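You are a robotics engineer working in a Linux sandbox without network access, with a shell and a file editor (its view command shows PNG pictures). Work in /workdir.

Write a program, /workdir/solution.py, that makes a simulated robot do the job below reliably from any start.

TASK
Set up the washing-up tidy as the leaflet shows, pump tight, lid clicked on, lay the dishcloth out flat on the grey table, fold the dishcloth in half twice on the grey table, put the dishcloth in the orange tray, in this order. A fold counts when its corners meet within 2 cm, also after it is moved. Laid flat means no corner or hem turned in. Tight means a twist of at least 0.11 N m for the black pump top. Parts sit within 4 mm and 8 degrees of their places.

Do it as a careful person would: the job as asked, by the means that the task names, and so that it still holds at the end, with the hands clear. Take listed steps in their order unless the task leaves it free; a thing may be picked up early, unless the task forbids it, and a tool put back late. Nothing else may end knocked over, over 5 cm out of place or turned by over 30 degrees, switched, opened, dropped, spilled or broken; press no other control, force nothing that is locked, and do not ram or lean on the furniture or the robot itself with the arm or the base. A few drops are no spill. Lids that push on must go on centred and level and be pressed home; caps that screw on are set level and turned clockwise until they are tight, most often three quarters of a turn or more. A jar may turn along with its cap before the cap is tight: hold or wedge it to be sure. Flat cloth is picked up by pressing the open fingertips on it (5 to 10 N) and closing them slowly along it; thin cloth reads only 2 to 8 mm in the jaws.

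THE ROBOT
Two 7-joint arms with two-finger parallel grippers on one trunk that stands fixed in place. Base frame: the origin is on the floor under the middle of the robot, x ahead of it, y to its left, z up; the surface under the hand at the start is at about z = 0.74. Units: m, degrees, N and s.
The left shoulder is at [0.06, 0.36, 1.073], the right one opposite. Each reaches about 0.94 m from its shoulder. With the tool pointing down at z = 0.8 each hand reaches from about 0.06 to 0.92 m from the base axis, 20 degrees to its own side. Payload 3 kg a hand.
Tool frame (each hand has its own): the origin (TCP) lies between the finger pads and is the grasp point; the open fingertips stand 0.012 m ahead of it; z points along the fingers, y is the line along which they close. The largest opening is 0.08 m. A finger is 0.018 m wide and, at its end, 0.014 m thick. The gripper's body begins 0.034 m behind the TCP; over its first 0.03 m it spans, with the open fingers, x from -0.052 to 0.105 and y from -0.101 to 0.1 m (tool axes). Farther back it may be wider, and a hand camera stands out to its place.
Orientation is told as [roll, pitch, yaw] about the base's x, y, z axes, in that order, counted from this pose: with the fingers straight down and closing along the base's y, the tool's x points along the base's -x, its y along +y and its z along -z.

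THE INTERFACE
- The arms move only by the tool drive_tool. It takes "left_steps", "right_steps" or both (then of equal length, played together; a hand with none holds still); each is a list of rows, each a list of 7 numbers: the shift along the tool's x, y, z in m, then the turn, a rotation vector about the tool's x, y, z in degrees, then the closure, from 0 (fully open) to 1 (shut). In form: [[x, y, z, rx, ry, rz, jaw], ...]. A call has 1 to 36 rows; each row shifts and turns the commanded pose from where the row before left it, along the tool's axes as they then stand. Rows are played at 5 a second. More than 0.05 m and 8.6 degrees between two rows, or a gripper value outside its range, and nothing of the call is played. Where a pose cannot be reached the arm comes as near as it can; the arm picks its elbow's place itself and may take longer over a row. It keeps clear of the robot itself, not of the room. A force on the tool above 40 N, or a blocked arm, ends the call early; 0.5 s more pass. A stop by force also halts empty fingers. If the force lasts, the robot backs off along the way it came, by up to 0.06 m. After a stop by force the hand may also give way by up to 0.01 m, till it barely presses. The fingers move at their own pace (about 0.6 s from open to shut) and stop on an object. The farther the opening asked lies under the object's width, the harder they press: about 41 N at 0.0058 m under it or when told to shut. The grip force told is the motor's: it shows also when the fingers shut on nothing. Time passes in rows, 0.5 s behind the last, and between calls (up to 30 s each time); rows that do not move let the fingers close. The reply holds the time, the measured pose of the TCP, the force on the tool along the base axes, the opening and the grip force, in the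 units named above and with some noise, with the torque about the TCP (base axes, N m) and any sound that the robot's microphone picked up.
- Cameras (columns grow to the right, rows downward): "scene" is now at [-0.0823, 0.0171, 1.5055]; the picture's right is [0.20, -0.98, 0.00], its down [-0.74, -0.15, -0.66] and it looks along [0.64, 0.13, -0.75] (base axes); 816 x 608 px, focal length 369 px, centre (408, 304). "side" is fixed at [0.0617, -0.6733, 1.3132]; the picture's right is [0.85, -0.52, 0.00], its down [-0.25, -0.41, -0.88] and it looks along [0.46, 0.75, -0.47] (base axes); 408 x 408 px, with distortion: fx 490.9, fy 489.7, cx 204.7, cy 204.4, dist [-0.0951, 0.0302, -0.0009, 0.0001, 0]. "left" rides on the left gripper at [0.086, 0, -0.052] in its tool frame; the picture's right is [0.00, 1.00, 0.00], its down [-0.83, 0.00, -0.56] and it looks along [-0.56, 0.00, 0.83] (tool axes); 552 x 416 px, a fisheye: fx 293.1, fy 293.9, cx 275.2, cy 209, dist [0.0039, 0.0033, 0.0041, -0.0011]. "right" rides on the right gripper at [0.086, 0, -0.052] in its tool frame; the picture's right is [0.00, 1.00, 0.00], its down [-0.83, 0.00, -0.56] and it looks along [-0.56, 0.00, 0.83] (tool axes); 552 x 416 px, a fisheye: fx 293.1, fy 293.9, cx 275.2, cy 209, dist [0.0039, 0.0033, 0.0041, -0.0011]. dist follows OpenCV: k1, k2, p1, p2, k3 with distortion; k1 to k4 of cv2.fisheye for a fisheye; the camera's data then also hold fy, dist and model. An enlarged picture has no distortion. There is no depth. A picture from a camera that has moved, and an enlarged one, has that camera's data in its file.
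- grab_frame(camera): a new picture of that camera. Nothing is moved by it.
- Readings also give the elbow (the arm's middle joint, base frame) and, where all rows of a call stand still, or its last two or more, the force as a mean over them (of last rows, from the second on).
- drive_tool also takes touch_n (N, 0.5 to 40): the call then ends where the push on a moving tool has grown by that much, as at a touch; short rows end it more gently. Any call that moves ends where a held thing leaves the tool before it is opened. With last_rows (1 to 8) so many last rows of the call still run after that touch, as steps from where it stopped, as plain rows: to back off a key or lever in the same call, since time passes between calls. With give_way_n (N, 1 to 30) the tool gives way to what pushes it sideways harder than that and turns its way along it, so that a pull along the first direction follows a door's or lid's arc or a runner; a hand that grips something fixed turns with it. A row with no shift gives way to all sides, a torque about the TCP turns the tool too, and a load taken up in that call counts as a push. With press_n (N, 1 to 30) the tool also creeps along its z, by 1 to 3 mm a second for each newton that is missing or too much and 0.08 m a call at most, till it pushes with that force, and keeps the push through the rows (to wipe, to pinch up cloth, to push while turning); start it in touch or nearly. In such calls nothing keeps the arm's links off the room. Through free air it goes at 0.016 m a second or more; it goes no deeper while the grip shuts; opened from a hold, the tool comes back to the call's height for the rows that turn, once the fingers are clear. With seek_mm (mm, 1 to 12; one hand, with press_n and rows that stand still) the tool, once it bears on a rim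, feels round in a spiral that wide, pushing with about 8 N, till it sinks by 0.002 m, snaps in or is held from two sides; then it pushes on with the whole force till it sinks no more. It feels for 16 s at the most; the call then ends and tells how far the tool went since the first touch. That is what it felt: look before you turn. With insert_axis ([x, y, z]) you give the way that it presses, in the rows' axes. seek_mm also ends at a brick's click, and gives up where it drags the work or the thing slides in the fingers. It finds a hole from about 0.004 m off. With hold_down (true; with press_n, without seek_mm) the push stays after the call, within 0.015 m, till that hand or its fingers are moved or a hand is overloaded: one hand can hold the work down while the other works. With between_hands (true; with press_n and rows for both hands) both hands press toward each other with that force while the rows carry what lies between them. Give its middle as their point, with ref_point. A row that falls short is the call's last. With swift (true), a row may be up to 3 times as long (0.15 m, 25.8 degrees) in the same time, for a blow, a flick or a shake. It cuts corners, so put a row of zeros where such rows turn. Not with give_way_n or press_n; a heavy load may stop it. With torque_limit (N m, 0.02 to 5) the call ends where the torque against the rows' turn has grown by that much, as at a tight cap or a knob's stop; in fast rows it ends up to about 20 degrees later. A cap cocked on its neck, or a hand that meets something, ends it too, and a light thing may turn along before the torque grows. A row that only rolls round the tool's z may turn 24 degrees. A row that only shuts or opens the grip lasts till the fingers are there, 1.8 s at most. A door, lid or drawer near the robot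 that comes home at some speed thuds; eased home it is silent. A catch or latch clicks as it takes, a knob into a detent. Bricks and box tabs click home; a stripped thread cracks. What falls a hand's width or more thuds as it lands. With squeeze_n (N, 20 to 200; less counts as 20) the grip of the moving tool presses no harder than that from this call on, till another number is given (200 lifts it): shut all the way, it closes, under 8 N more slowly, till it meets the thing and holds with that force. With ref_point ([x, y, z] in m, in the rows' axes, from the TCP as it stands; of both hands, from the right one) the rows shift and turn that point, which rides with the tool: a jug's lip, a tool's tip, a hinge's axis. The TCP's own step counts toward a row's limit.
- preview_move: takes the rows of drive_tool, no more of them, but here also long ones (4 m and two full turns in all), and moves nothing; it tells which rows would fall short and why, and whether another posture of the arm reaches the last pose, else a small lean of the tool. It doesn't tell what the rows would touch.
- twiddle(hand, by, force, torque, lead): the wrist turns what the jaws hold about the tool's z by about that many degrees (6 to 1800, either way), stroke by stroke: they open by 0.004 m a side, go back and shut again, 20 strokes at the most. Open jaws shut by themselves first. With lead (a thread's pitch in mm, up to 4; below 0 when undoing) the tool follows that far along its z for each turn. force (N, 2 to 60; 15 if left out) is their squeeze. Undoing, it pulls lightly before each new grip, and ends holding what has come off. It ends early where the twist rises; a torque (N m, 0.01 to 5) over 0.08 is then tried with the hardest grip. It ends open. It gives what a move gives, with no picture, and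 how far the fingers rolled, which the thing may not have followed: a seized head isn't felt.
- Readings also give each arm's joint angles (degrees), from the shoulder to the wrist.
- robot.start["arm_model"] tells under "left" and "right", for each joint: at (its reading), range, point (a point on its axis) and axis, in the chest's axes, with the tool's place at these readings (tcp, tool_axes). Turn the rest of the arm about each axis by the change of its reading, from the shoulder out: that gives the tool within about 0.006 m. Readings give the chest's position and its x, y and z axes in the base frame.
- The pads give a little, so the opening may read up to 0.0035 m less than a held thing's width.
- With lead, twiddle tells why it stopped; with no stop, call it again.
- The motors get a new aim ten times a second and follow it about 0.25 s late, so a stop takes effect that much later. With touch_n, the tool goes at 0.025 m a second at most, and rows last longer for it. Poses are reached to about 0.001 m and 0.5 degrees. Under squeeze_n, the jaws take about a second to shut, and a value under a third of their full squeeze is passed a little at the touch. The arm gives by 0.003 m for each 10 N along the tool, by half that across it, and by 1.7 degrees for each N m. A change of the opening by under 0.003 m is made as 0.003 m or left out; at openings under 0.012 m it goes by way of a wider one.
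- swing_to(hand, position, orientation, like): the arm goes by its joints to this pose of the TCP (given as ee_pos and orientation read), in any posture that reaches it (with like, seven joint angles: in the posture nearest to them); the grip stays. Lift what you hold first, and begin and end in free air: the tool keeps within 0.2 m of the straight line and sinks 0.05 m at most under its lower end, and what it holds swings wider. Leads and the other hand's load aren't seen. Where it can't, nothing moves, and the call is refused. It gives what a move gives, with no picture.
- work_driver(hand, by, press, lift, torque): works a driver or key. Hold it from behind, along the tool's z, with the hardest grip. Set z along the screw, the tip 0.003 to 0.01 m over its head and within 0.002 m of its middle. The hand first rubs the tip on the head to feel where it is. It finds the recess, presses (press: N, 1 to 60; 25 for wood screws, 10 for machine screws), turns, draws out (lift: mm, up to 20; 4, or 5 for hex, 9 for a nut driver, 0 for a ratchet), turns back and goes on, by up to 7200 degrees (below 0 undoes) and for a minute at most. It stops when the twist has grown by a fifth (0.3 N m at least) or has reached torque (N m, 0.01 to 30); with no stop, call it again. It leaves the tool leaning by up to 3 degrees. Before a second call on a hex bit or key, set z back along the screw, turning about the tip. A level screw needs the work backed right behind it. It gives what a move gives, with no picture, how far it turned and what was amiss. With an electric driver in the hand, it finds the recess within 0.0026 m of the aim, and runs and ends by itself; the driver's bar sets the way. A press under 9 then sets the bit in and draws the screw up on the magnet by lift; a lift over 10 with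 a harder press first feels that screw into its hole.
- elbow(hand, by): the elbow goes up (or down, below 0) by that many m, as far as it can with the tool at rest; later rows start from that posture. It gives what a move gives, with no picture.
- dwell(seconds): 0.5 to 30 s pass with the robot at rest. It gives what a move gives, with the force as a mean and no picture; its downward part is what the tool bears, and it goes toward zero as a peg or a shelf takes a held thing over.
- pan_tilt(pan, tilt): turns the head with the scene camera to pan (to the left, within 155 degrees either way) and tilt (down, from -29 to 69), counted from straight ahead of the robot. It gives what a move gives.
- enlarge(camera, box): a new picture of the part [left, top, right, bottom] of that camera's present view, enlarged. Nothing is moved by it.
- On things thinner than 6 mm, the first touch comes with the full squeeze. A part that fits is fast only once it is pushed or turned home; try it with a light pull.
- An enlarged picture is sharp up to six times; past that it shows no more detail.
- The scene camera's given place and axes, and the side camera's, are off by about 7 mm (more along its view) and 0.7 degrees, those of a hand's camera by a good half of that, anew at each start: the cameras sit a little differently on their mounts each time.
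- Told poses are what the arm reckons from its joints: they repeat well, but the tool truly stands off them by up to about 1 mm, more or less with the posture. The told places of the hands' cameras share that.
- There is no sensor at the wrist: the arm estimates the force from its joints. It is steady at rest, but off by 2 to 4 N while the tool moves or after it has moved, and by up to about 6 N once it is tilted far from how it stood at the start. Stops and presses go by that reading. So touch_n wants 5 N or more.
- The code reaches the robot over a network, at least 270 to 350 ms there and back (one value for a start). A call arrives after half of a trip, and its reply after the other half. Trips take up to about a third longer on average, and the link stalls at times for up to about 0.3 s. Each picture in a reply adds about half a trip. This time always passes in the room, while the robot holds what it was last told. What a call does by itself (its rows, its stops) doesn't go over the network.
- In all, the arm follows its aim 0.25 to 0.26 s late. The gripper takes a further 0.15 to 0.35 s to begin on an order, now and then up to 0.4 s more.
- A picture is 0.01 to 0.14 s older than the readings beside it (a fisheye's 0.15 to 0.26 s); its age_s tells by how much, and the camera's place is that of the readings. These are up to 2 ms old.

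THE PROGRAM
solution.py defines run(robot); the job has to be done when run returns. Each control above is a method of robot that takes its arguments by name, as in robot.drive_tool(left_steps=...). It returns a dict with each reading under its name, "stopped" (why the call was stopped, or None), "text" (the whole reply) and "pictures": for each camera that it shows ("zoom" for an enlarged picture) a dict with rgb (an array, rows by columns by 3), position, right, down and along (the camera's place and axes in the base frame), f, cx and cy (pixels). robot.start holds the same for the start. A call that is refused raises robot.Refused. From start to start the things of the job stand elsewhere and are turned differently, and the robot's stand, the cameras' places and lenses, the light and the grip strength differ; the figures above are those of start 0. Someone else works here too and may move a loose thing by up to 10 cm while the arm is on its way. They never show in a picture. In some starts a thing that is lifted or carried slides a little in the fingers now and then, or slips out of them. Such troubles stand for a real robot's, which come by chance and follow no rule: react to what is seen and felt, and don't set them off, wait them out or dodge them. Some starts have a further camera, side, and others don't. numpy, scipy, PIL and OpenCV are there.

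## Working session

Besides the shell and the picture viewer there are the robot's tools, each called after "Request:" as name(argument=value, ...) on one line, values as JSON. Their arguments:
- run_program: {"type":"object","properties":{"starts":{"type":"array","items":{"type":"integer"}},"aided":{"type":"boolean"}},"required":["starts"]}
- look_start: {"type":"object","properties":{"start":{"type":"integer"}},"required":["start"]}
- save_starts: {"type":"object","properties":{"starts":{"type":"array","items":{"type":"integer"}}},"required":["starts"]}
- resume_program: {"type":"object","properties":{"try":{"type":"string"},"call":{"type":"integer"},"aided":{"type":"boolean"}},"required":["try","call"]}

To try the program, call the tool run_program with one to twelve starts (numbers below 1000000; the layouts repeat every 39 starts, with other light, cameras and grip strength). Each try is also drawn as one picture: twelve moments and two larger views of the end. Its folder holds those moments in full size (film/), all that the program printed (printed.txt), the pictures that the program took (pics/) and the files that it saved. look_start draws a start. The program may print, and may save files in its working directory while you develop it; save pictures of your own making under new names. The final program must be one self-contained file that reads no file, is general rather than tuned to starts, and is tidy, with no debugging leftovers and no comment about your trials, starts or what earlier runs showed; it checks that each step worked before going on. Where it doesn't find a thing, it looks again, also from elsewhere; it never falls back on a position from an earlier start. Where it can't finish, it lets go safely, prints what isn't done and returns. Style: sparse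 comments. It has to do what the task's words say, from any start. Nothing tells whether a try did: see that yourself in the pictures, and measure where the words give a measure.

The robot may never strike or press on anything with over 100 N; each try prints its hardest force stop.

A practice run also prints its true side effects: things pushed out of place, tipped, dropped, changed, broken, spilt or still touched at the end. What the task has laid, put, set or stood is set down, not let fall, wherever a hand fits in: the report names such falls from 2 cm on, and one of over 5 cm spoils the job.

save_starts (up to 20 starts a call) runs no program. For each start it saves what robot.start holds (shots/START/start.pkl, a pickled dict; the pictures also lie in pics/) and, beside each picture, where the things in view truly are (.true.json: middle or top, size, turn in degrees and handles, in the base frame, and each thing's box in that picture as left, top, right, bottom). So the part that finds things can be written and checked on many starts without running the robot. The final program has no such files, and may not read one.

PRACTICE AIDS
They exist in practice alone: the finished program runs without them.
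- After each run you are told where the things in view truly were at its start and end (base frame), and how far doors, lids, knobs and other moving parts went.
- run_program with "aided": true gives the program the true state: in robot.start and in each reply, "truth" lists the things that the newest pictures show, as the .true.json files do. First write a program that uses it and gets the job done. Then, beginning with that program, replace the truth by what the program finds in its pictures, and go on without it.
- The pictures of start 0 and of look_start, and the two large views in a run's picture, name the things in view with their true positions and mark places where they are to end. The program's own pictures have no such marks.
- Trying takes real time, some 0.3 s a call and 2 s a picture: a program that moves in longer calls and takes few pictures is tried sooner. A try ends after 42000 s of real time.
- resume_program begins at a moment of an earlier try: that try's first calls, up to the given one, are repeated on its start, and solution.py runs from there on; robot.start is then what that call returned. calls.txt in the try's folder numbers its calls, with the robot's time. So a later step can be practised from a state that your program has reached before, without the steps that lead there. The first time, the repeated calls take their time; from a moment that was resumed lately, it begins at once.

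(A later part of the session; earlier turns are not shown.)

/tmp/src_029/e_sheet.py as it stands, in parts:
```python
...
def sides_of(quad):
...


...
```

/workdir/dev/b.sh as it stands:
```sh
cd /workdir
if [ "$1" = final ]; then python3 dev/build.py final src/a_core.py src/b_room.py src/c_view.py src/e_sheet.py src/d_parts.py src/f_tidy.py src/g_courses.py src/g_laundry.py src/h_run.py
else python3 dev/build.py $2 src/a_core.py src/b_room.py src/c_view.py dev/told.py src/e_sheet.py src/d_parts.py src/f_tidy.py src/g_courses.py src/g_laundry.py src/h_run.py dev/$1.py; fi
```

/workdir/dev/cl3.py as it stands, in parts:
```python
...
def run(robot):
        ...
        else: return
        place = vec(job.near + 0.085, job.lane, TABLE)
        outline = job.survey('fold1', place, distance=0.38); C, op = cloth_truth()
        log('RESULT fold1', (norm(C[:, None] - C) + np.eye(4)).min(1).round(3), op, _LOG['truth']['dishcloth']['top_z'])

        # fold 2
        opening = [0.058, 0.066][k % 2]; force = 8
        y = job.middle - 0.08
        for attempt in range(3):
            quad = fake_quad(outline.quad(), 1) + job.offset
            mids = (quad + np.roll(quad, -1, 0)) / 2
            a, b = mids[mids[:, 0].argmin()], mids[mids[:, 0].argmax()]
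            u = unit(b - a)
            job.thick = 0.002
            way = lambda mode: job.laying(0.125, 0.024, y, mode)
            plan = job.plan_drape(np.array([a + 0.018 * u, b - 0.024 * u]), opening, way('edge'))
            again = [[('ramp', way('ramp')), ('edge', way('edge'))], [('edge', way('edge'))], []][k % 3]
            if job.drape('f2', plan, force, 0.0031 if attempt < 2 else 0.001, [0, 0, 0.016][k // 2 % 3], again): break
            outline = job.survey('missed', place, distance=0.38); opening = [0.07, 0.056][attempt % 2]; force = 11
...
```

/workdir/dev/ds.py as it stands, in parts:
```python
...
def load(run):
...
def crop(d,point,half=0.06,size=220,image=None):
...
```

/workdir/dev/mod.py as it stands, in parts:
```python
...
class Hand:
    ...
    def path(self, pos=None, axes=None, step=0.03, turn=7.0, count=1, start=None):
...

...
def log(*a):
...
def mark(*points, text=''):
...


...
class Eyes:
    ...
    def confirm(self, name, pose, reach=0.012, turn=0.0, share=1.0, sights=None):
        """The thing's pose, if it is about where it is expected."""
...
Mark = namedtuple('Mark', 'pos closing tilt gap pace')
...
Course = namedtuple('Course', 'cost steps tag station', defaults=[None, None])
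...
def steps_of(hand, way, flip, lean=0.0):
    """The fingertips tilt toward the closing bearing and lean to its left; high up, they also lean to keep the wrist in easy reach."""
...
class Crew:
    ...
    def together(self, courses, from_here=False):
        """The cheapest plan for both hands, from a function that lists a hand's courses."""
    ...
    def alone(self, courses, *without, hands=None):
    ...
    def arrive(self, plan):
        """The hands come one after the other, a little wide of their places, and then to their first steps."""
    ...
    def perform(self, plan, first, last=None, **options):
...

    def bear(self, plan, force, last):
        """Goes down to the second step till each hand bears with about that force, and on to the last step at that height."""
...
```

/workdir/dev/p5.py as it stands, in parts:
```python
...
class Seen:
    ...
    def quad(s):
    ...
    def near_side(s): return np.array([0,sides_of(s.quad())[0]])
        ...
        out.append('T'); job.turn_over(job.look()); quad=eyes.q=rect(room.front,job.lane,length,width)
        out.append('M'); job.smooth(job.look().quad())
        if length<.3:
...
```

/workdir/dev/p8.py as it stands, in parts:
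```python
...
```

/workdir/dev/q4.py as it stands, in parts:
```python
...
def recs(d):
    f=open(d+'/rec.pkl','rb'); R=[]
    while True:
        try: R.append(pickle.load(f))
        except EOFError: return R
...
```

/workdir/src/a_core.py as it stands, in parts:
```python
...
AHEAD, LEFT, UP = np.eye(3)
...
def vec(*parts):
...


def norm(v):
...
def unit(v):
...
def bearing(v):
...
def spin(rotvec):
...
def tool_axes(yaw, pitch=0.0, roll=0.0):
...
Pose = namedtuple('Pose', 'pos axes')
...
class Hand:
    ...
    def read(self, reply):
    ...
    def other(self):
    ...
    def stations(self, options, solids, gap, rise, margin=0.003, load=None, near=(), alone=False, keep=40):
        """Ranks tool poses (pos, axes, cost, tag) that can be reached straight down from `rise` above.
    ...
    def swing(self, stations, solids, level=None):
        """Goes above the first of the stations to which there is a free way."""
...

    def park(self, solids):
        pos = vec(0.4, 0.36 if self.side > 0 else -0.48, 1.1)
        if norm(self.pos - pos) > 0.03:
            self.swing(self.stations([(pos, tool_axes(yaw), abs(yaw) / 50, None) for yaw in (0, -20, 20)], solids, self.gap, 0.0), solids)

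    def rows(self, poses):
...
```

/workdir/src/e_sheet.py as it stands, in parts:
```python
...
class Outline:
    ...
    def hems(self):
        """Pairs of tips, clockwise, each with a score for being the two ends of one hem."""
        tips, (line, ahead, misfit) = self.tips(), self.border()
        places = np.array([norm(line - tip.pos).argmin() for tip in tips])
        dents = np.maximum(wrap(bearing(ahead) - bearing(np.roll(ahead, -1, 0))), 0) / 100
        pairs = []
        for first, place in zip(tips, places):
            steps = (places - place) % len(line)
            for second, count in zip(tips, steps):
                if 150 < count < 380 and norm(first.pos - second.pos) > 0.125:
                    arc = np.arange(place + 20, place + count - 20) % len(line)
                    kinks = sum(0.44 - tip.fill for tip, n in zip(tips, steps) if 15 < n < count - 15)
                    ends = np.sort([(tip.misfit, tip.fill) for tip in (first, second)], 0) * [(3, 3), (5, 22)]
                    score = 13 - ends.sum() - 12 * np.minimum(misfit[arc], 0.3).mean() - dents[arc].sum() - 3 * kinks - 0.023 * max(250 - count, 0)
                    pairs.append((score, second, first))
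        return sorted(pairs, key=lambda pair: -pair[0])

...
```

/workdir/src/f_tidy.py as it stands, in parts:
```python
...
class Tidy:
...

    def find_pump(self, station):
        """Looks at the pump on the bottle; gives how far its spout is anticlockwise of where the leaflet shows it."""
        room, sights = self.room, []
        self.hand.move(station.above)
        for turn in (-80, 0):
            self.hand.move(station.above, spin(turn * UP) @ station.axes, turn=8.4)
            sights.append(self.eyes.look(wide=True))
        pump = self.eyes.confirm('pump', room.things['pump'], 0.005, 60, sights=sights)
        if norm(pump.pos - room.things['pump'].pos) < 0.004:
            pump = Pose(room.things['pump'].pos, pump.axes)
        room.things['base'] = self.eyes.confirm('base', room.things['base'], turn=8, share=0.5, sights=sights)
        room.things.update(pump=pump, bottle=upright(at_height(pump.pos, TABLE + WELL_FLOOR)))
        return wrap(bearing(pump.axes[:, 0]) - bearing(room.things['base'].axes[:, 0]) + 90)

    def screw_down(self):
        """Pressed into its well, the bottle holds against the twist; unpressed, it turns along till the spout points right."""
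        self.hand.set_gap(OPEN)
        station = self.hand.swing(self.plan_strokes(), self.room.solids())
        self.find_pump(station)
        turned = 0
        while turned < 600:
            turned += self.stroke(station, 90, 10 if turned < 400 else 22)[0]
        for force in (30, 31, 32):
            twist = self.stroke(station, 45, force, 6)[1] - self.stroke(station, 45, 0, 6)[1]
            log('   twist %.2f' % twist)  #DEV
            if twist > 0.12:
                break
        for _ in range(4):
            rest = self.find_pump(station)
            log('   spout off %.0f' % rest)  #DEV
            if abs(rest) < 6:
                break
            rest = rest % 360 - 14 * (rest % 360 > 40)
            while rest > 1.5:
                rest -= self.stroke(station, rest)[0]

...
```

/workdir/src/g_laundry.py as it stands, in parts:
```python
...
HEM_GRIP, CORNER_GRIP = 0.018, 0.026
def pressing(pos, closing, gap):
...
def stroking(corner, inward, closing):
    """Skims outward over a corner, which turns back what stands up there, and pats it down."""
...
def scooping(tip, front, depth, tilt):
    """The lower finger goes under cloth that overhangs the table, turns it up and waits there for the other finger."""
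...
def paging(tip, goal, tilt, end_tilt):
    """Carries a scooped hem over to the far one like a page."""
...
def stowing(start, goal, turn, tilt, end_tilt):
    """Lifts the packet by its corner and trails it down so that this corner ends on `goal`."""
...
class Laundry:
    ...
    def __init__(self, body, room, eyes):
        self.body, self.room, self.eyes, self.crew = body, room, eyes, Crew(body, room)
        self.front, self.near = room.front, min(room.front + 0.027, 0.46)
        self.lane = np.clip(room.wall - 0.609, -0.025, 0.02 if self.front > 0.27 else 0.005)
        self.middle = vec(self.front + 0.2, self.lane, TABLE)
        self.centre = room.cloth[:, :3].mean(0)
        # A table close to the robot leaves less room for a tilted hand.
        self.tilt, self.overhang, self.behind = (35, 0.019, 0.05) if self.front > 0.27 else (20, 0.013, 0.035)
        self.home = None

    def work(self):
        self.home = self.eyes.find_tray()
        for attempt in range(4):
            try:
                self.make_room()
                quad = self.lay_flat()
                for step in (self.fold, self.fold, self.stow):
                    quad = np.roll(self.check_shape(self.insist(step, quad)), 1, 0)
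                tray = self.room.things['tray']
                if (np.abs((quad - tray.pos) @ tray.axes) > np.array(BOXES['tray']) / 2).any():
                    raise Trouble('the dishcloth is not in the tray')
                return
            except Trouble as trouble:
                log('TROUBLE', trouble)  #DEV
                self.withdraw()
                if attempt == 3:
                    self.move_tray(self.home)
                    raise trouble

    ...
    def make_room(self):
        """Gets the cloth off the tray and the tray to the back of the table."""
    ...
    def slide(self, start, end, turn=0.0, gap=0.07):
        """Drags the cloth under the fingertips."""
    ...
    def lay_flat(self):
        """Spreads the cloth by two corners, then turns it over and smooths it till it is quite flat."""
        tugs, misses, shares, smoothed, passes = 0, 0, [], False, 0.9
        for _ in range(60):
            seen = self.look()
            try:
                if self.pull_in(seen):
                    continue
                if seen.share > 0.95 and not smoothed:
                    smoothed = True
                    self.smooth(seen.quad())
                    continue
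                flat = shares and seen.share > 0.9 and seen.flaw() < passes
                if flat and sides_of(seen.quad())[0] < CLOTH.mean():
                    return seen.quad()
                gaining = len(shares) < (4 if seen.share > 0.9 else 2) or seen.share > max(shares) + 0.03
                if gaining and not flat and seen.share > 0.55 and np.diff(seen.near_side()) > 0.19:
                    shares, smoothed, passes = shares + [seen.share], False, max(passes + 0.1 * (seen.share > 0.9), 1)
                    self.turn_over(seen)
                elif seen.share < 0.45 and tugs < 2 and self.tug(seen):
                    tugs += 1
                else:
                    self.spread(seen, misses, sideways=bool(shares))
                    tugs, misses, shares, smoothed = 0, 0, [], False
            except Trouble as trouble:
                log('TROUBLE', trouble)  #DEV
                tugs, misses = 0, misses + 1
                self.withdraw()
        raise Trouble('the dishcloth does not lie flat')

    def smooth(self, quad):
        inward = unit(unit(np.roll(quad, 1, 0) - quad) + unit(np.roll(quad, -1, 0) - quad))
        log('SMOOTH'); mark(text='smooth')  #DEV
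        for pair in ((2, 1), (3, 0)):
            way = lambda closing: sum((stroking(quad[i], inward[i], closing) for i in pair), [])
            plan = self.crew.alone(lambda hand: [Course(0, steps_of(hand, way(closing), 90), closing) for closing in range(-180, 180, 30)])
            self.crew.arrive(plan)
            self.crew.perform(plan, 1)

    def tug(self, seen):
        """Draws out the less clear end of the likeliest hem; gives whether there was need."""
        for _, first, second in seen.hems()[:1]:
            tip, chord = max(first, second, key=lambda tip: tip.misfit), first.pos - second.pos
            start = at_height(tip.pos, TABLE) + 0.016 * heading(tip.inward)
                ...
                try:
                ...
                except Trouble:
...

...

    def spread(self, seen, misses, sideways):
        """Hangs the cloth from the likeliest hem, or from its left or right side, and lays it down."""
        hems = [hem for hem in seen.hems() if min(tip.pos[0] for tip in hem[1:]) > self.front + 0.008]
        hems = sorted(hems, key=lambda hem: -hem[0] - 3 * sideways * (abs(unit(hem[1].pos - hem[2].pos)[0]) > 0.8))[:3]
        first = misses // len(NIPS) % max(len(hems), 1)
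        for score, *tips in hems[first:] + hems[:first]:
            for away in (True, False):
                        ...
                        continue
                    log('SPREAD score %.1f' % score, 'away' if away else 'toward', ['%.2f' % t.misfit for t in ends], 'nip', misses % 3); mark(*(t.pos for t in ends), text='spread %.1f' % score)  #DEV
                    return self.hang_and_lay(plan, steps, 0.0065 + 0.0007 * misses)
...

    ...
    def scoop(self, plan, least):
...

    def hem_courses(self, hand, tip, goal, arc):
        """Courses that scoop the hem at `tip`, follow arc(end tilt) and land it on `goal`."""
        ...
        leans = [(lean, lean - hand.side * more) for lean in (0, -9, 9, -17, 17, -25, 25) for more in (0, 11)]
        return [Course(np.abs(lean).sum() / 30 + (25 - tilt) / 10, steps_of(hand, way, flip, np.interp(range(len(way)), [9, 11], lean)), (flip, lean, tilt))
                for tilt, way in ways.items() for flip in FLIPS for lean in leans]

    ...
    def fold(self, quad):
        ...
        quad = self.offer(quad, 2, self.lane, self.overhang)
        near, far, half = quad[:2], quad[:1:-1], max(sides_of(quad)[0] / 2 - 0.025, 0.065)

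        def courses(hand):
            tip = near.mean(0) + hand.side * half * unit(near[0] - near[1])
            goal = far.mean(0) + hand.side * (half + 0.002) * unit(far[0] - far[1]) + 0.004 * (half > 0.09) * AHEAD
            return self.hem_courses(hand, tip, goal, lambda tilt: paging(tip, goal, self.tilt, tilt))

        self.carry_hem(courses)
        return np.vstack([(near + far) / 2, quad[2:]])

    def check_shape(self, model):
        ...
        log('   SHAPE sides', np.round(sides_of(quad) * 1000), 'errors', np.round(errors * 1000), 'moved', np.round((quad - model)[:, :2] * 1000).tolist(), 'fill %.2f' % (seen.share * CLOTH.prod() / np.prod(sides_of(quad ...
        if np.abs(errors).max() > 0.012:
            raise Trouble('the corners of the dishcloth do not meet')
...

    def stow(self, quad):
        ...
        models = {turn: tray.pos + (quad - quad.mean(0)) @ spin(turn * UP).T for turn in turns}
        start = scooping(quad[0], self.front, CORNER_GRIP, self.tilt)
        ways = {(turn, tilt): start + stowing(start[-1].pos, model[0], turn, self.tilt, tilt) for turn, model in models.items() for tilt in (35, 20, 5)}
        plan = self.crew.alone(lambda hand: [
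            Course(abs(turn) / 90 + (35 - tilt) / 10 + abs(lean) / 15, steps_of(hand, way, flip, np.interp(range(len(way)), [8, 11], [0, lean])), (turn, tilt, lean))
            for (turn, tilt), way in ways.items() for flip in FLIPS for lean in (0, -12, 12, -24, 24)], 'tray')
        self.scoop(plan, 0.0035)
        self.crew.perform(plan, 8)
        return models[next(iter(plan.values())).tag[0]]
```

View /tmp/a.png

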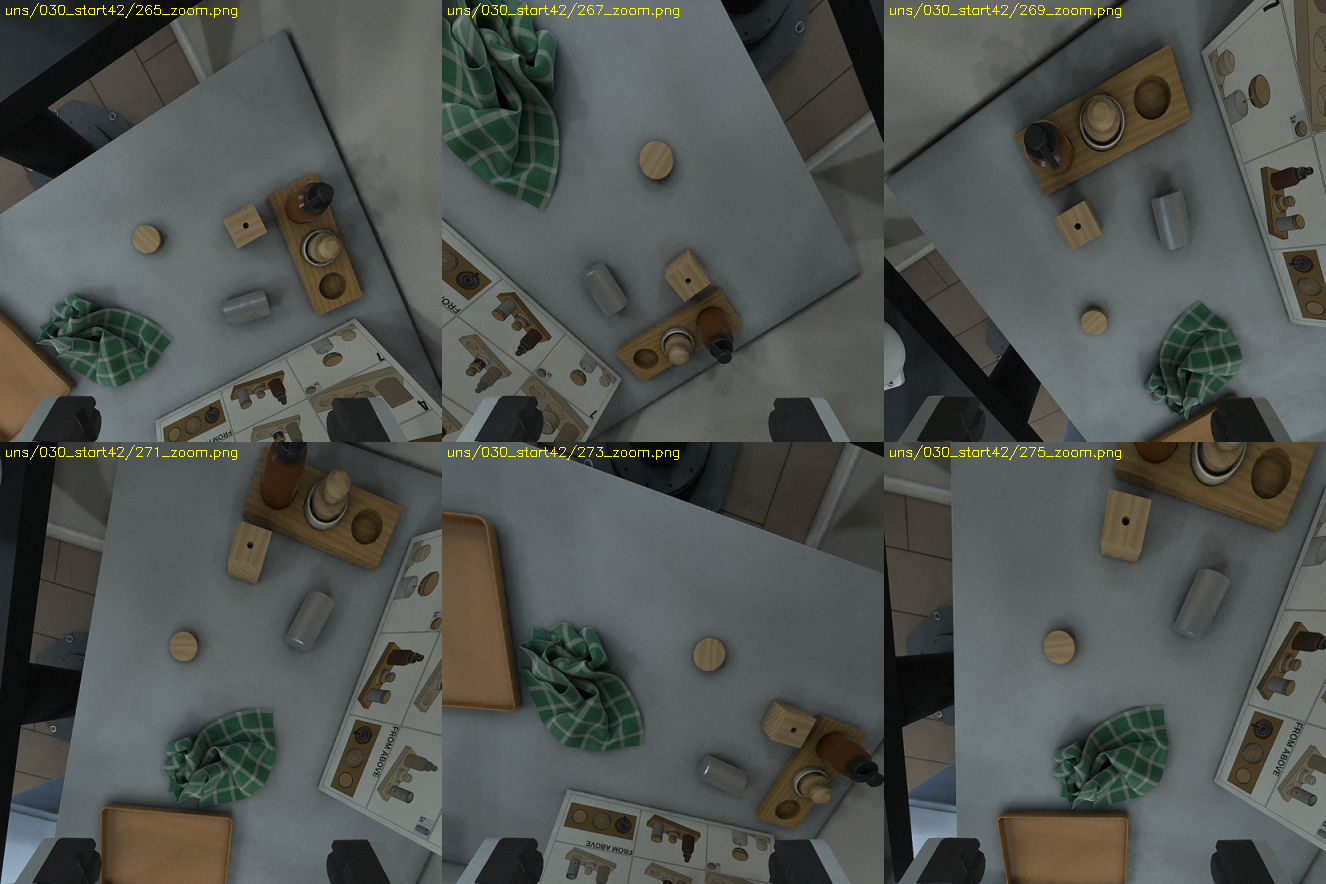

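```bash
cd /workdir; rm -rf /tmp/src_030; cp -r src /tmp/src_030; python3 - <<'EOF'
import re
p='src/g_laundry.py'; s=open(p).read()
def rep(a,b,cnt=1):
    global s
    assert s.count(a)>=1,a
    s=s.replace(a,b) if cnt==0 else s.replace(a,b,cnt)
rep("""        self.home = None

""","""        self.home, self.rounds = None, iter(range(45))

""")
rep("for attempt in range(4):\n            try:\n                self.make_room()","for attempt in range(3):\n            try:\n                self.make_room()")
rep("if attempt == 3:","if attempt == 2:")
rep("""        tugs, misses, shares, smoothed, passes = 0, 0, [], False, 0.9
        for _ in range(60):""","""        tugs, misses, shares, smoothed, swivelled, passes = 0, 0, [], False, False, 0.9
        for _ in self.rounds:""")
rep("self.smooth(seen.quad())\n","self.smooth(seen.quad(), (2, 1), (3, 0))\n")
rep("""                if gaining and not flat and seen.share > 0.55 and np.diff(seen.near_side()) > 0.19:""",
"""                if flat or not gaining and not swivelled and seen.share > 0.75:
                    shares, smoothed, swivelled = [0] if flat else [], False, True
                    self.swivel(seen.quad())
                elif gaining and seen.share > 0.55 and np.diff(seen.near_side()) > 0.19:""")
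rep("""                    self.spread(seen, misses, sideways=bool(shares))
                    tugs, misses, shares, smoothed = 0, 0, [], False""","""                    self.spread(seen, misses)
                    tugs, misses, shares, smoothed, swivelled = 0, 0, [], False, False""")
rep("""    def smooth(self, quad):""","""    def swivel(self, quad):
        \"\"\"Gives the cloth a quarter turn, with the hands on two opposite corners if they can.\"\"\"
        centre, end = quad.mean(0), self.middle + 0.02 * AHEAD
        log('SWIVEL'); mark(text='swivel')  #DEV
        for quarter, corners in ((90, quad[[3, 1]]), (-90, quad[[0, 2]])):
            turn = quarter + 90 - bearing(quad[0] - quad[1])

            def courses(hand):
                arm = 0.65 * (corners[int(hand.side < 0)] - centre)
                way = lambda closing: pressing(centre + arm, closing, 0.03) + [
                    Mark(centre + min(2 * s, 1) * (end - centre) + spin(s * turn * UP) @ arm + height * UP, closing + s * turn, 0, 0.03, 0.012)
                    for s, height in [(n / 8, 0.0135) for n in range(1, 9)] + [(1, 0.07)]]
                return [Course(0, steps_of(hand, way(closing), 90), closing) for closing in range(-180, 180, 30)]

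            try:
                plan = self.crew.together(courses)
            except Trouble:
                continue
            self.crew.arrive(plan)
            self.centre = end
            return self.crew.bear(plan, 4, None)
        self.slide(centre, end, 90)

    def smooth(self, quad, *groups):""")
rep("""        for pair in ((2, 1), (3, 0)):
            way = lambda closing: sum((stroking(quad[i], inward[i], closing) for i in pair), [])""","""        for group in groups:
            way = lambda closing: sum((stroking(quad[i], inward[i], closing) for i in group), [])""")
rep('''    def spread(self, seen, misses, sideways):
        """Hangs the cloth from the likeliest hem, or from its left or right side, and lays it down."""
        hems = [hem for hem in seen.hems() if min(tip.pos[0] for tip in hem[1:]) > self.front + 0.008]
        hems = sorted(hems, key=lambda hem: -hem[0] - 3 * sideways * (abs(unit(hem[1].pos - hem[2].pos)[0]) > 0.8))[:3]
''','''    def spread(self, seen, misses):
        """Hangs the cloth from the likeliest hem and lays it down."""
        hems = [hem for hem in seen.hems() if min(tip.pos[0] for tip in hem) > self.front + 0.008][:3]
''')
rep("for score, *tips in hems[first:] + hems[:first]:","for tips in hems[first:] + hems[:first]:")
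rep("log('SPREAD score %.1f' % score, ","log('SPREAD', ")
rep("text='spread %.1f' % score","text='spread'")
rep("for _, first, second in seen.hems()[:1]:","for first, second in seen.hems()[:1]:")
rep("Course(np.abs(lean).sum() / 30 + (25 - tilt) / 10,","Course(np.abs(lean).sum() / 30 + abs(lean[0]) / 15 + (25 - tilt) / 6,")
rep("""        near, far, half = quad[:2], quad[:1:-1], max(sides_of(quad)[0] / 2 - 0.025, 0.065)
""","""        near, far, half = quad[:2], quad[:1:-1], max(sides_of(quad)[0] / 2 - 0.025, 0.065)
        allowance, layers, loose = (vec(0.004, 0.001, 0), 2, (2, 3)) if half > 0.09 else (vec(0, 0.004, 0), 4, (3,))
""")
rep(" + 0.004 * (half > 0.09) * AHEAD"," + allowance")
rep("""        return np.vstack([(near + far) / 2, quad[2:]])""","""        folded = np.vstack([(near + far) / 2, quad[2:]])
        with suppress(Trouble):
            self.smooth(folded + 0.0011 * layers * UP, loose)
        return folded""")
rep("np.abs(errors).max() > 0.012","np.abs(errors).max() > 0.018")
rep("""        start = scooping(quad[0], self.front, CORNER_GRIP, self.tilt)
        ways = {(turn, tilt): start + stowing(start[-1].pos, model[0], turn, self.tilt, tilt) for turn, model in models.items() for tilt in (35, 20, 5)}
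        plan = self.crew.alone(lambda hand: [
            Course(abs(turn) / 90 + (35 - tilt) / 10 + abs(lean) / 15, steps_of(hand, way, flip, np.interp(range(len(way)), [8, 11], [0, lean])), (turn, tilt, lean))
            for (turn, tilt), way in ways.items() for flip in FLIPS for lean in (0, -12, 12, -24, 24)], 'tray')
        self.scoop(plan, 0.0035)
        self.crew.perform(plan, 8)
        return models[next(iter(plan.values())).tag[0]]""","""        starts = {tilt: scooping(quad[0], self.front, CORNER_GRIP, tilt) for tilt in (self.tilt, self.tilt - 5)}
        ways = [(abs(turn) / 90 + (self.tilt - tilt) / 3 + (35 - end_tilt) / 10, start + stowing(start[-1].pos, models[turn][0], turn, tilt, end_tilt), turn)
                for turn in turns for tilt, start in starts.items() for end_tilt in (35, 20, 5)]
        plan = self.crew.alone(lambda hand: [Course(cost + abs(lean) / 15, steps_of(hand, way, flip, np.interp(range(len(way)), [8, 11], [0, lean])), turn)
                                             for cost, way, turn in ways for flip in FLIPS for lean in (0, -12, 12, -24, 24)], 'tray')
        self.scoop(plan, 0.0035)
        self.crew.perform(plan, 8)
        return models[next(iter(plan.values())).tag]""")
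open(p,'w').write(s)

p='src/e_sheet.py'; s=open(p).read()
rep('"""Pairs of tips, clockwise, each with a score for being the two ends of one hem."""','"""Pairs of tips, clockwise, that may be the two ends of one hem, the likeliest first."""')
rep("return sorted(pairs, key=lambda pair: -pair[0])","return [pair[1:] for pair in sorted(pairs, key=lambda pair: -pair[0])]")
open(p,'w').write(s)

p='src/a_core.py'; s=open(p).read()
rep("""    def park(self, solids):
        pos = vec(0.4, 0.36 if self.side > 0 else -0.48, 1.1)
        if norm(self.pos - pos) > 0.03:
            self.swing(self.stations([(pos, tool_axes(yaw), abs(yaw) / 50, None) for yaw in (0, -20, 20)], solids, self.gap, 0.0), solids)
""","""    def go_home(self, solids):
        pos = vec(0.4, 0.36 if self.side > 0 else -0.48, 1.1)
        if norm(self.pos - pos) > 0.03:
            self.swing(self.stations([(pos, tool_axes(yaw), abs(yaw) / 50, None) for yaw in (0, -20, 20)], solids, self.gap, 0.0), solids)

    def park(self, solids):
        try:
            self.go_home(solids)
        except Trouble:
            self.other.go_home(solids)
            self.go_home(solids)
""")
open(p,'w').write(s)

p='src/f_tidy.py'; s=open(p).read()
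rep("def find_pump(self, station):","def find_pump(self, station, screwed=0.0):")
rep("""        pump = self.eyes.confirm('pump', room.things['pump'], 0.005, 60, sights=sights)
        if norm(pump.pos - room.things['pump'].pos) < 0.004:
            pump = Pose(room.things['pump'].pos, pump.axes)
""","""        known = room.things['pump']
        seen = self.eyes.confirm('pump', Pose(known.pos - screwed * UP, known.axes), 0.005, 60, sights=sights)
        pump = Pose(known.pos if norm(seen.pos[:2] - known.pos[:2]) < 0.004 else seen.pos + screwed * UP, seen.axes)
""")
rep("rest = self.find_pump(station)\n","rest = self.find_pump(station, 0.004)\n")
rep("if abs(rest) < 6:","if abs(rest) < 5:")
open(p,'w').write(s)
EOF
sed -i 's/job.smooth(job.look().quad())/job.smooth(job.look().quad(),(2,1),(3,0))/; s/^            raise Trouble(.end.)/            out.append("W"); job.swivel(job.look().quad()); raise Trouble("end")/' dev/p5.py
sh dev/b.sh r_mix mod; cd dev; python3 p8.py; (python3 p5.py 0 1 2 3 4 5 6 7 8 9 > /tmp/o1.txt & python3 p5.py 10 11 12 13 14 15 16 17 18 19 > /tmp/o2.txt; wait); cat /tmp/o1.txt /tmp/o2.txt | sed 's/apart/a/g; s/both //g' | cut -c1-260
```

```text
[ 0.559 -0.179  0.74 ] -0.025
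STOW
   PLAN right 5.0 -142.0
   HELD [0.004]
[ 0.559 -0.179  0.74 ] -0.025
STOW
   PLAN right 3.6 -142.0
   HELD [0.004]
[ 0.559 -0.179  0.74 ] -0.025
STOW
   PLAN right 3.3 -142.0
   HELD [0.004]
0 0.39 0.60 0.33 t 314 cpu 12 T | 9.9 (-90,(0,0),0) (90,(0,11),12) a 0.041 | M | F | 3.1 (-90,(0,0),25) (90,(0,0),25) a 0.035 | F | 3.6 (-90,(0,-11),25) (90,(0,11),25) a 0.016 | S
0 0.39 0.60 0.275 t 155 cpu 5 T | 5.0 (-90,(0,0),25) (90,(-9,2),25) a 0.046 | M | W | 0.6 150 0 a 0.085 | !!! end
1 0.29 0.55 0.33 t 301 cpu 11 T | 14.8 (-90,(9,-2),0) (90,(-9,2),12) a 0.019 | M | F | 6.6 (-90,(0,-11),25) (90,(0,0),25) a 0.032 | F | 7.3 (-90,(0,-11),12) (90,(0,11),25) a 0.015 | S
1 0.29 0.55 0.275 t 137 cpu 5 T | 9.6 (-90,(17,6),25) (90,(-9,2),25) a 0.026 | M | W | 4.4 -120 30 a 0.078 | !!! end
2 0.29 0.55 0.33 t 303 cpu 12 T | 14.8 (-90,(9,-2),0) (90,(-9,2),12) a 0.019 | M | F | 6.6 (-90,(0,-11),25) (90,(0,0),25) a 0.033 | F | 6.3 (-90,(0,-11),25) (90,(0,11),25) a 0.004 | S
2 0.29 0.55 0.275 t 139 cpu 4 T | 9.6 (-90,(17,6),25) (90,(-9,2),25) a 0.026 | M | W | 4.4 -120 30 a 0.078 | !!! end
3 0.29 0.55 0.33 t 301 cpu 13 T | 14.8 (-90,(9,-2),0) (90,(-9,2),12) a 0.019 | M | F | 6.6 (-90,(0,-11),25) (90,(0,0),25) a 0.032 | F | 6.3 (-90,(0,-11),25) (90,(0,11),25) a 0.004 | S
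3 0.29 0.55 0.275 t 139 cpu 5 T | 9.6 (-90,(17,6),25) (90,(-9,2),25) a 0.026 | M | W | 4.4 -120 30 a 0.078 | !!! end
4 0.39 0.65 0.33 t 343 cpu 16 T | 9.6 (-90,(0,-11),12) (90,(-9,2),12) a 0.029 | M | F | 4.3 (-90,(0,0),25) (90,(-9,2),25) a 0.039 | F | 3.7 (-90,(0,-11),25) (90,(0,11),25) a 0.016 | S | right 11.7 (array([ 0.45638328,-0.14      , 0.76      ]),(-1.2722218725854
4 0.39 0.65 0.275 t 148 cpu 5 T | 7.6 (-90,(0,-11),25) (90,(-17,-17),25) a 0.032 | M | W | 0.8 90 0 a 0.083 | !!! end
5 0.34 0.60 0.33 t 317 cpu 15 T | 10.8 (-90,(0,0),0) (90,(0,11),12) a 0.036 | M | F | 4.3 (-90,(0,0),25) (90,(0,0),25) a 0.025 | F | 3.7 (-90,(0,-11),25) (90,(0,11),25) a 0.016 | S
5 0.34 0.60 0.275 t 146 cpu 6 T | 7.3 (-90,(9,9),25) (90,(-9,2),25) a 0.024 | M | W | 1.1 -120 -150 a 0.039 | !!! end
6 0.34 0.55 0.33 t 301 cpu 16 T | 13.2 (-90,(9,9),0) (90,(-9,2),12) a 0.013 | M | F | 7.8 (-90,(0,0),12) (90,(0,0),25) a 0.038 | F | 3.9 (-90,(0,-11),25) (90,(0,11),25) a 0.016 | S
6 0.34 0.55 0.275 t 143 cpu 6 T | 9.7 (-90,(9,9),12) (90,(-9,2),25) a 0.045 | M | W | 0.8 -120 -60 a 0.093 | !!! end
7 0.34 0.60 0.33 t 324 cpu 14 T | 10.8 (-90,(0,0),0) (90,(0,11),12) a 0.036 | M | F | 4.3 (-90,(0,0),25) (90,(0,0),25) a 0.025 | F | 3.7 (-90,(0,-11),25) (90,(0,11),25) a 0.016 | S
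7 0.34 0.60 0.275 t 149 cpu 6 T | 6.4 (-90,(0,0),25) (90,(-9,2),25) a 0.039 | M | W | 1.1 -120 -150 a 0.039 | !!! end
8 0.24 0.60 0.33 t 311 cpu 14 T | 15.5 (-90,(9,-2),0) (90,(-9,2),12) a 0.033 | M | F | 8.6 (-90,(0,-11),25) (90,(0,0),25) a 0.017 | F | 10.4 (-90,(0,-11),0) (90,(0,11),25) a 0.016 | S
8 0.24 0.60 0.275 t 138 cpu 6 T | 11.3 (-90,(9,-2),25) (90,(-17,-6),25) a 0.037 | M | W | 6.8 60 -30 a 0.015 | !!! end
9 0.39 0.55 0.33 t 305 cpu 16 T | 9.3 (-90,(9,-2),12) (90,(0,11),12) a 0.029 | M | F | 3.4 (-90,(0,0),25) (90,(0,0),25) a 0.035 | F | 3.7 (-90,(0,-11),25) (90,(0,11),25) a 0.016 | S
9 0.39 0.55 0.275 t 138 cpu 5 T | 5.8 (-90,(9,-2),25) (90,(-9,2),25) a 0.054 | M | W | 0.5 150 -60 a 0.084 | !!! end
10 0.29 0.60 0.33 t 316 cpu 13 T | 14.3 (-90,(9,-2),0) (90,(-9,2),12) a 0.016 | M | F | 6.7 (-90,(0,-11),25) (90,(0,0),25) a 0.032 | F | 6.2 (-90,(0,-11),25) (90,(0,11),25) a 0.004 | S
10 0.29 0.60 0.275 t 146 cpu 5 T | 8.9 (-90,(9,-2),25) (90,(-9,2),25) a 0.037 | M | W | 3.8 150 30 a 0.088 | !!! end
11 0.29 0.55 0.33 t 300 cpu 12 T | 14.8 (-90,(9,-2),0) (90,(-9,2),12) a 0.019 | M | F | 6.6 (-90,(0,-11),25) (90,(0,0),25) a 0.032 | F | 7.3 (-90,(0,-11),12) (90,(0,11),25) a 0.015 | S
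11 0.29 0.55 0.275 t 137 cpu 4 T | 9.6 (-90,(17,6),25) (90,(-9,2),25) a 0.026 | M | W | 4.5 -120 30 a 0.078 | !!! end
12 0.44 0.55 0.33 t 47 cpu 3 T | 19.3 (-90,(0,-11),0) (-90,(25,25),12) a 0.092 | !!! the hands cannot do that together
12 0.44 0.55 0.275 t 141 cpu 5 T | 7.0 (-90,(0,-11),25) (90,(-9,2),12) a 0.097 | M | W | 1.2 -90 0 a 0.048 | !!! end
13 0.34 0.60 0.33 t 313 cpu 11 T | 10.8 (-90,(0,0),0) (90,(0,11),12) a 0.036 | M | F | 4.3 (-90,(0,0),25) (90,(0,0),25) a 0.025 | F | 3.7 (-90,(0,-11),25) (90,(0,11),25) a 0.016 | S
13 0.34 0.60 0.275 t 143 cpu 4 T | 6.4 (-90,(0,0),25) (90,(-9,2),25) a 0.039 | M | W | 1.1 -120 -150 a 0.039 | !!! end
14 0.39 0.55 0.33 t 304 cpu 11 T | 11.4 (-90,(9,9),0) (90,(0,11),12) a 0.033 | M | F | 4.0 (-90,(0,0),25) (90,(0,0),25) a 0.035 | F | 3.7 (-90,(0,-11),25) (90,(0,11),25) a 0.016 | S
14 0.39 0.55 0.275 t 135 cpu 4 T | 5.8 (-90,(9,-2),25) (90,(-9,2),25) a 0.054 | M | W | 0.8 -120 -60 a 0.067 | !!! end
15 0.29 0.55 0.33 t 298 cpu 14 T | 14.8 (-90,(9,-2),0) (90,(-9,2),12) a 0.019 | M | F | 6.6 (-90,(0,-11),25) (90,(0,0),25) a 0.032 | F | 6.4 (-90,(0,-11),25) (90,(0,11),25) a 0.004 | S
15 0.29 0.55 0.275 t 137 cpu 5 T | 9.6 (-90,(17,6),25) (90,(-9,2),25) a 0.026 | M | W | 4.4 -120 30 a 0.078 | !!! end
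16 0.39 0.60 0.33 t 314 cpu 16 T | 9.9 (-90,(0,0),0) (90,(0,11),12) a 0.041 | M | F | 3.1 (-90,(0,0),25) (90,(0,0),25) a 0.035 | F | 3.6 (-90,(0,-11),25) (90,(0,11),25) a 0.016 | S
16 0.39 0.60 0.275 t 152 cpu 7 T | 5.0 (-90,(0,0),25) (90,(-9,2),25) a 0.046 | M | W | 0.6 150 -60 a 0.085 | !!! end
17 0.29 0.55 0.33 t 299 cpu 16 T | 14.8 (-90,(9,-2),0) (90,(-9,2),12) a 0.019 | M | F | 6.6 (-90,(0,-11),25) (90,(0,0),25) a 0.032 | F | 6.3 (-90,(0,-11),25) (90,(0,11),25) a 0.004 | S
17 0.29 0.55 0.275 t 135 cpu 7 T | 9.6 (-90,(17,6),25) (90,(-9,2),25) a 0.026 | M | W | 4.4 -120 30 a 0.078 | !!! end
18 0.29 0.55 0.33 t 297 cpu 14 T | 15.5 (-90,(9,9),0) (90,(-9,2),12) a 0.012 | M | F | 9.1 (-90,(9,9),25) (90,(0,11),25) a 0.013 | F | 6.3 (-90,(0,-11),25) (90,(0,11),25) a 0.004 | S
18 0.29 0.55 0.275 t 139 cpu 6 T | 12.1 (-90,(17,17),12) (90,(-9,2),25) a 0.031 | M | W | 4.6 -90 30 a 0.052 | !!! end
19 0.39 0.60 0.33 t 315 cpu 17 T | 10.0 (-90,(0,0),0) (90,(0,11),12) a 0.041 | M | F | 3.1 (-90,(0,0),25) (90,(0,0),25) a 0.035 | F | 3.5 (-90,(0,-11),25) (90,(0,11),25) a 0.016 | S
19 0.39 0.60 0.275 t 157 cpu 6 T | 5.3 (-90,(0,0),25) (90,(-9,2),25) a 0.046 | M | W | 0.8 -120 0 a 0.069 | !!! end
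```

```bash
cd /workdir; python3 - <<'EOF'
p='src/g_laundry.py'; s=open(p).read()
s=s.replace("Course(np.abs(lean).sum() / 30 + abs(lean[0]) / 15 + (25 - tilt) / 6,","Course(np.abs(lean).sum() / 30 + care * abs(lean[0]) + (25 - tilt) / 10,")
s=s.replace("def hem_courses(self, hand, tip, goal, arc):","def hem_courses(self, hand, tip, goal, arc, care=0.0):")
s=s.replace("lambda tilt: paging(tip, goal, self.tilt, tilt))","lambda tilt: paging(tip, goal, self.tilt, tilt), 0.1)")
open(p,'w').write(s)
import sys; sys.path.insert(0,'dev')
import pickle
def recs(d):
    f=open(d+'/rec.pkl','rb'); R=[]
    try:
        while 1: R.append(pickle.load(f))
    except EOFError: return R
R=recs('runs/030_start42')
for r in R[::-1]:
    t=[t for t in r[2].get('truth',[]) if t['name']=='steel tin']
    if t: print(t[0]); break
from PIL import Image
ims=[]
for f,b in (('runs/030_start42/pics/271_zoom.png',(330,160,450,280)),('runs/030_start42/pics/275_zoom.png',(340,140,460,260)),('runs/030_start42/pics/273_zoom.png',(290,350,410,470)),('runs/030_start42/pics/269_zoom.png',(300,210,420,330)),('runs/030_start42/pics/265_zoom.png',(250,320,370,440)),('runs/030_start42/pics/267_zoom.png',(140,300,260,420)),('runs/030_start42/pics/271_zoom.png',(300,0,470,170)),('runs/030_start42/pics/273_zoom.png',(380,330,550,500))):
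    ims.append(Image.open(f).convert('RGB').crop(b).resize((330,330),Image.LANCZOS).point(lambda v:min(255,int(v*1.5))))
o=Image.new('RGB',(1320,660))
for i,m in enumerate(ims): o.paste(m,(330*(i%4),330*(i//4)))
o.save('/tmp/a.png')
EOF
```

```text
{'name': 'steel tin', 'centre': [0.629, 0.288, 0.762], 'size': [0.044, 0.044, 0.075], 'yaw': -11.0, 'tilt': 90, 'foot_top_z': [0.735, 0.789]}
```

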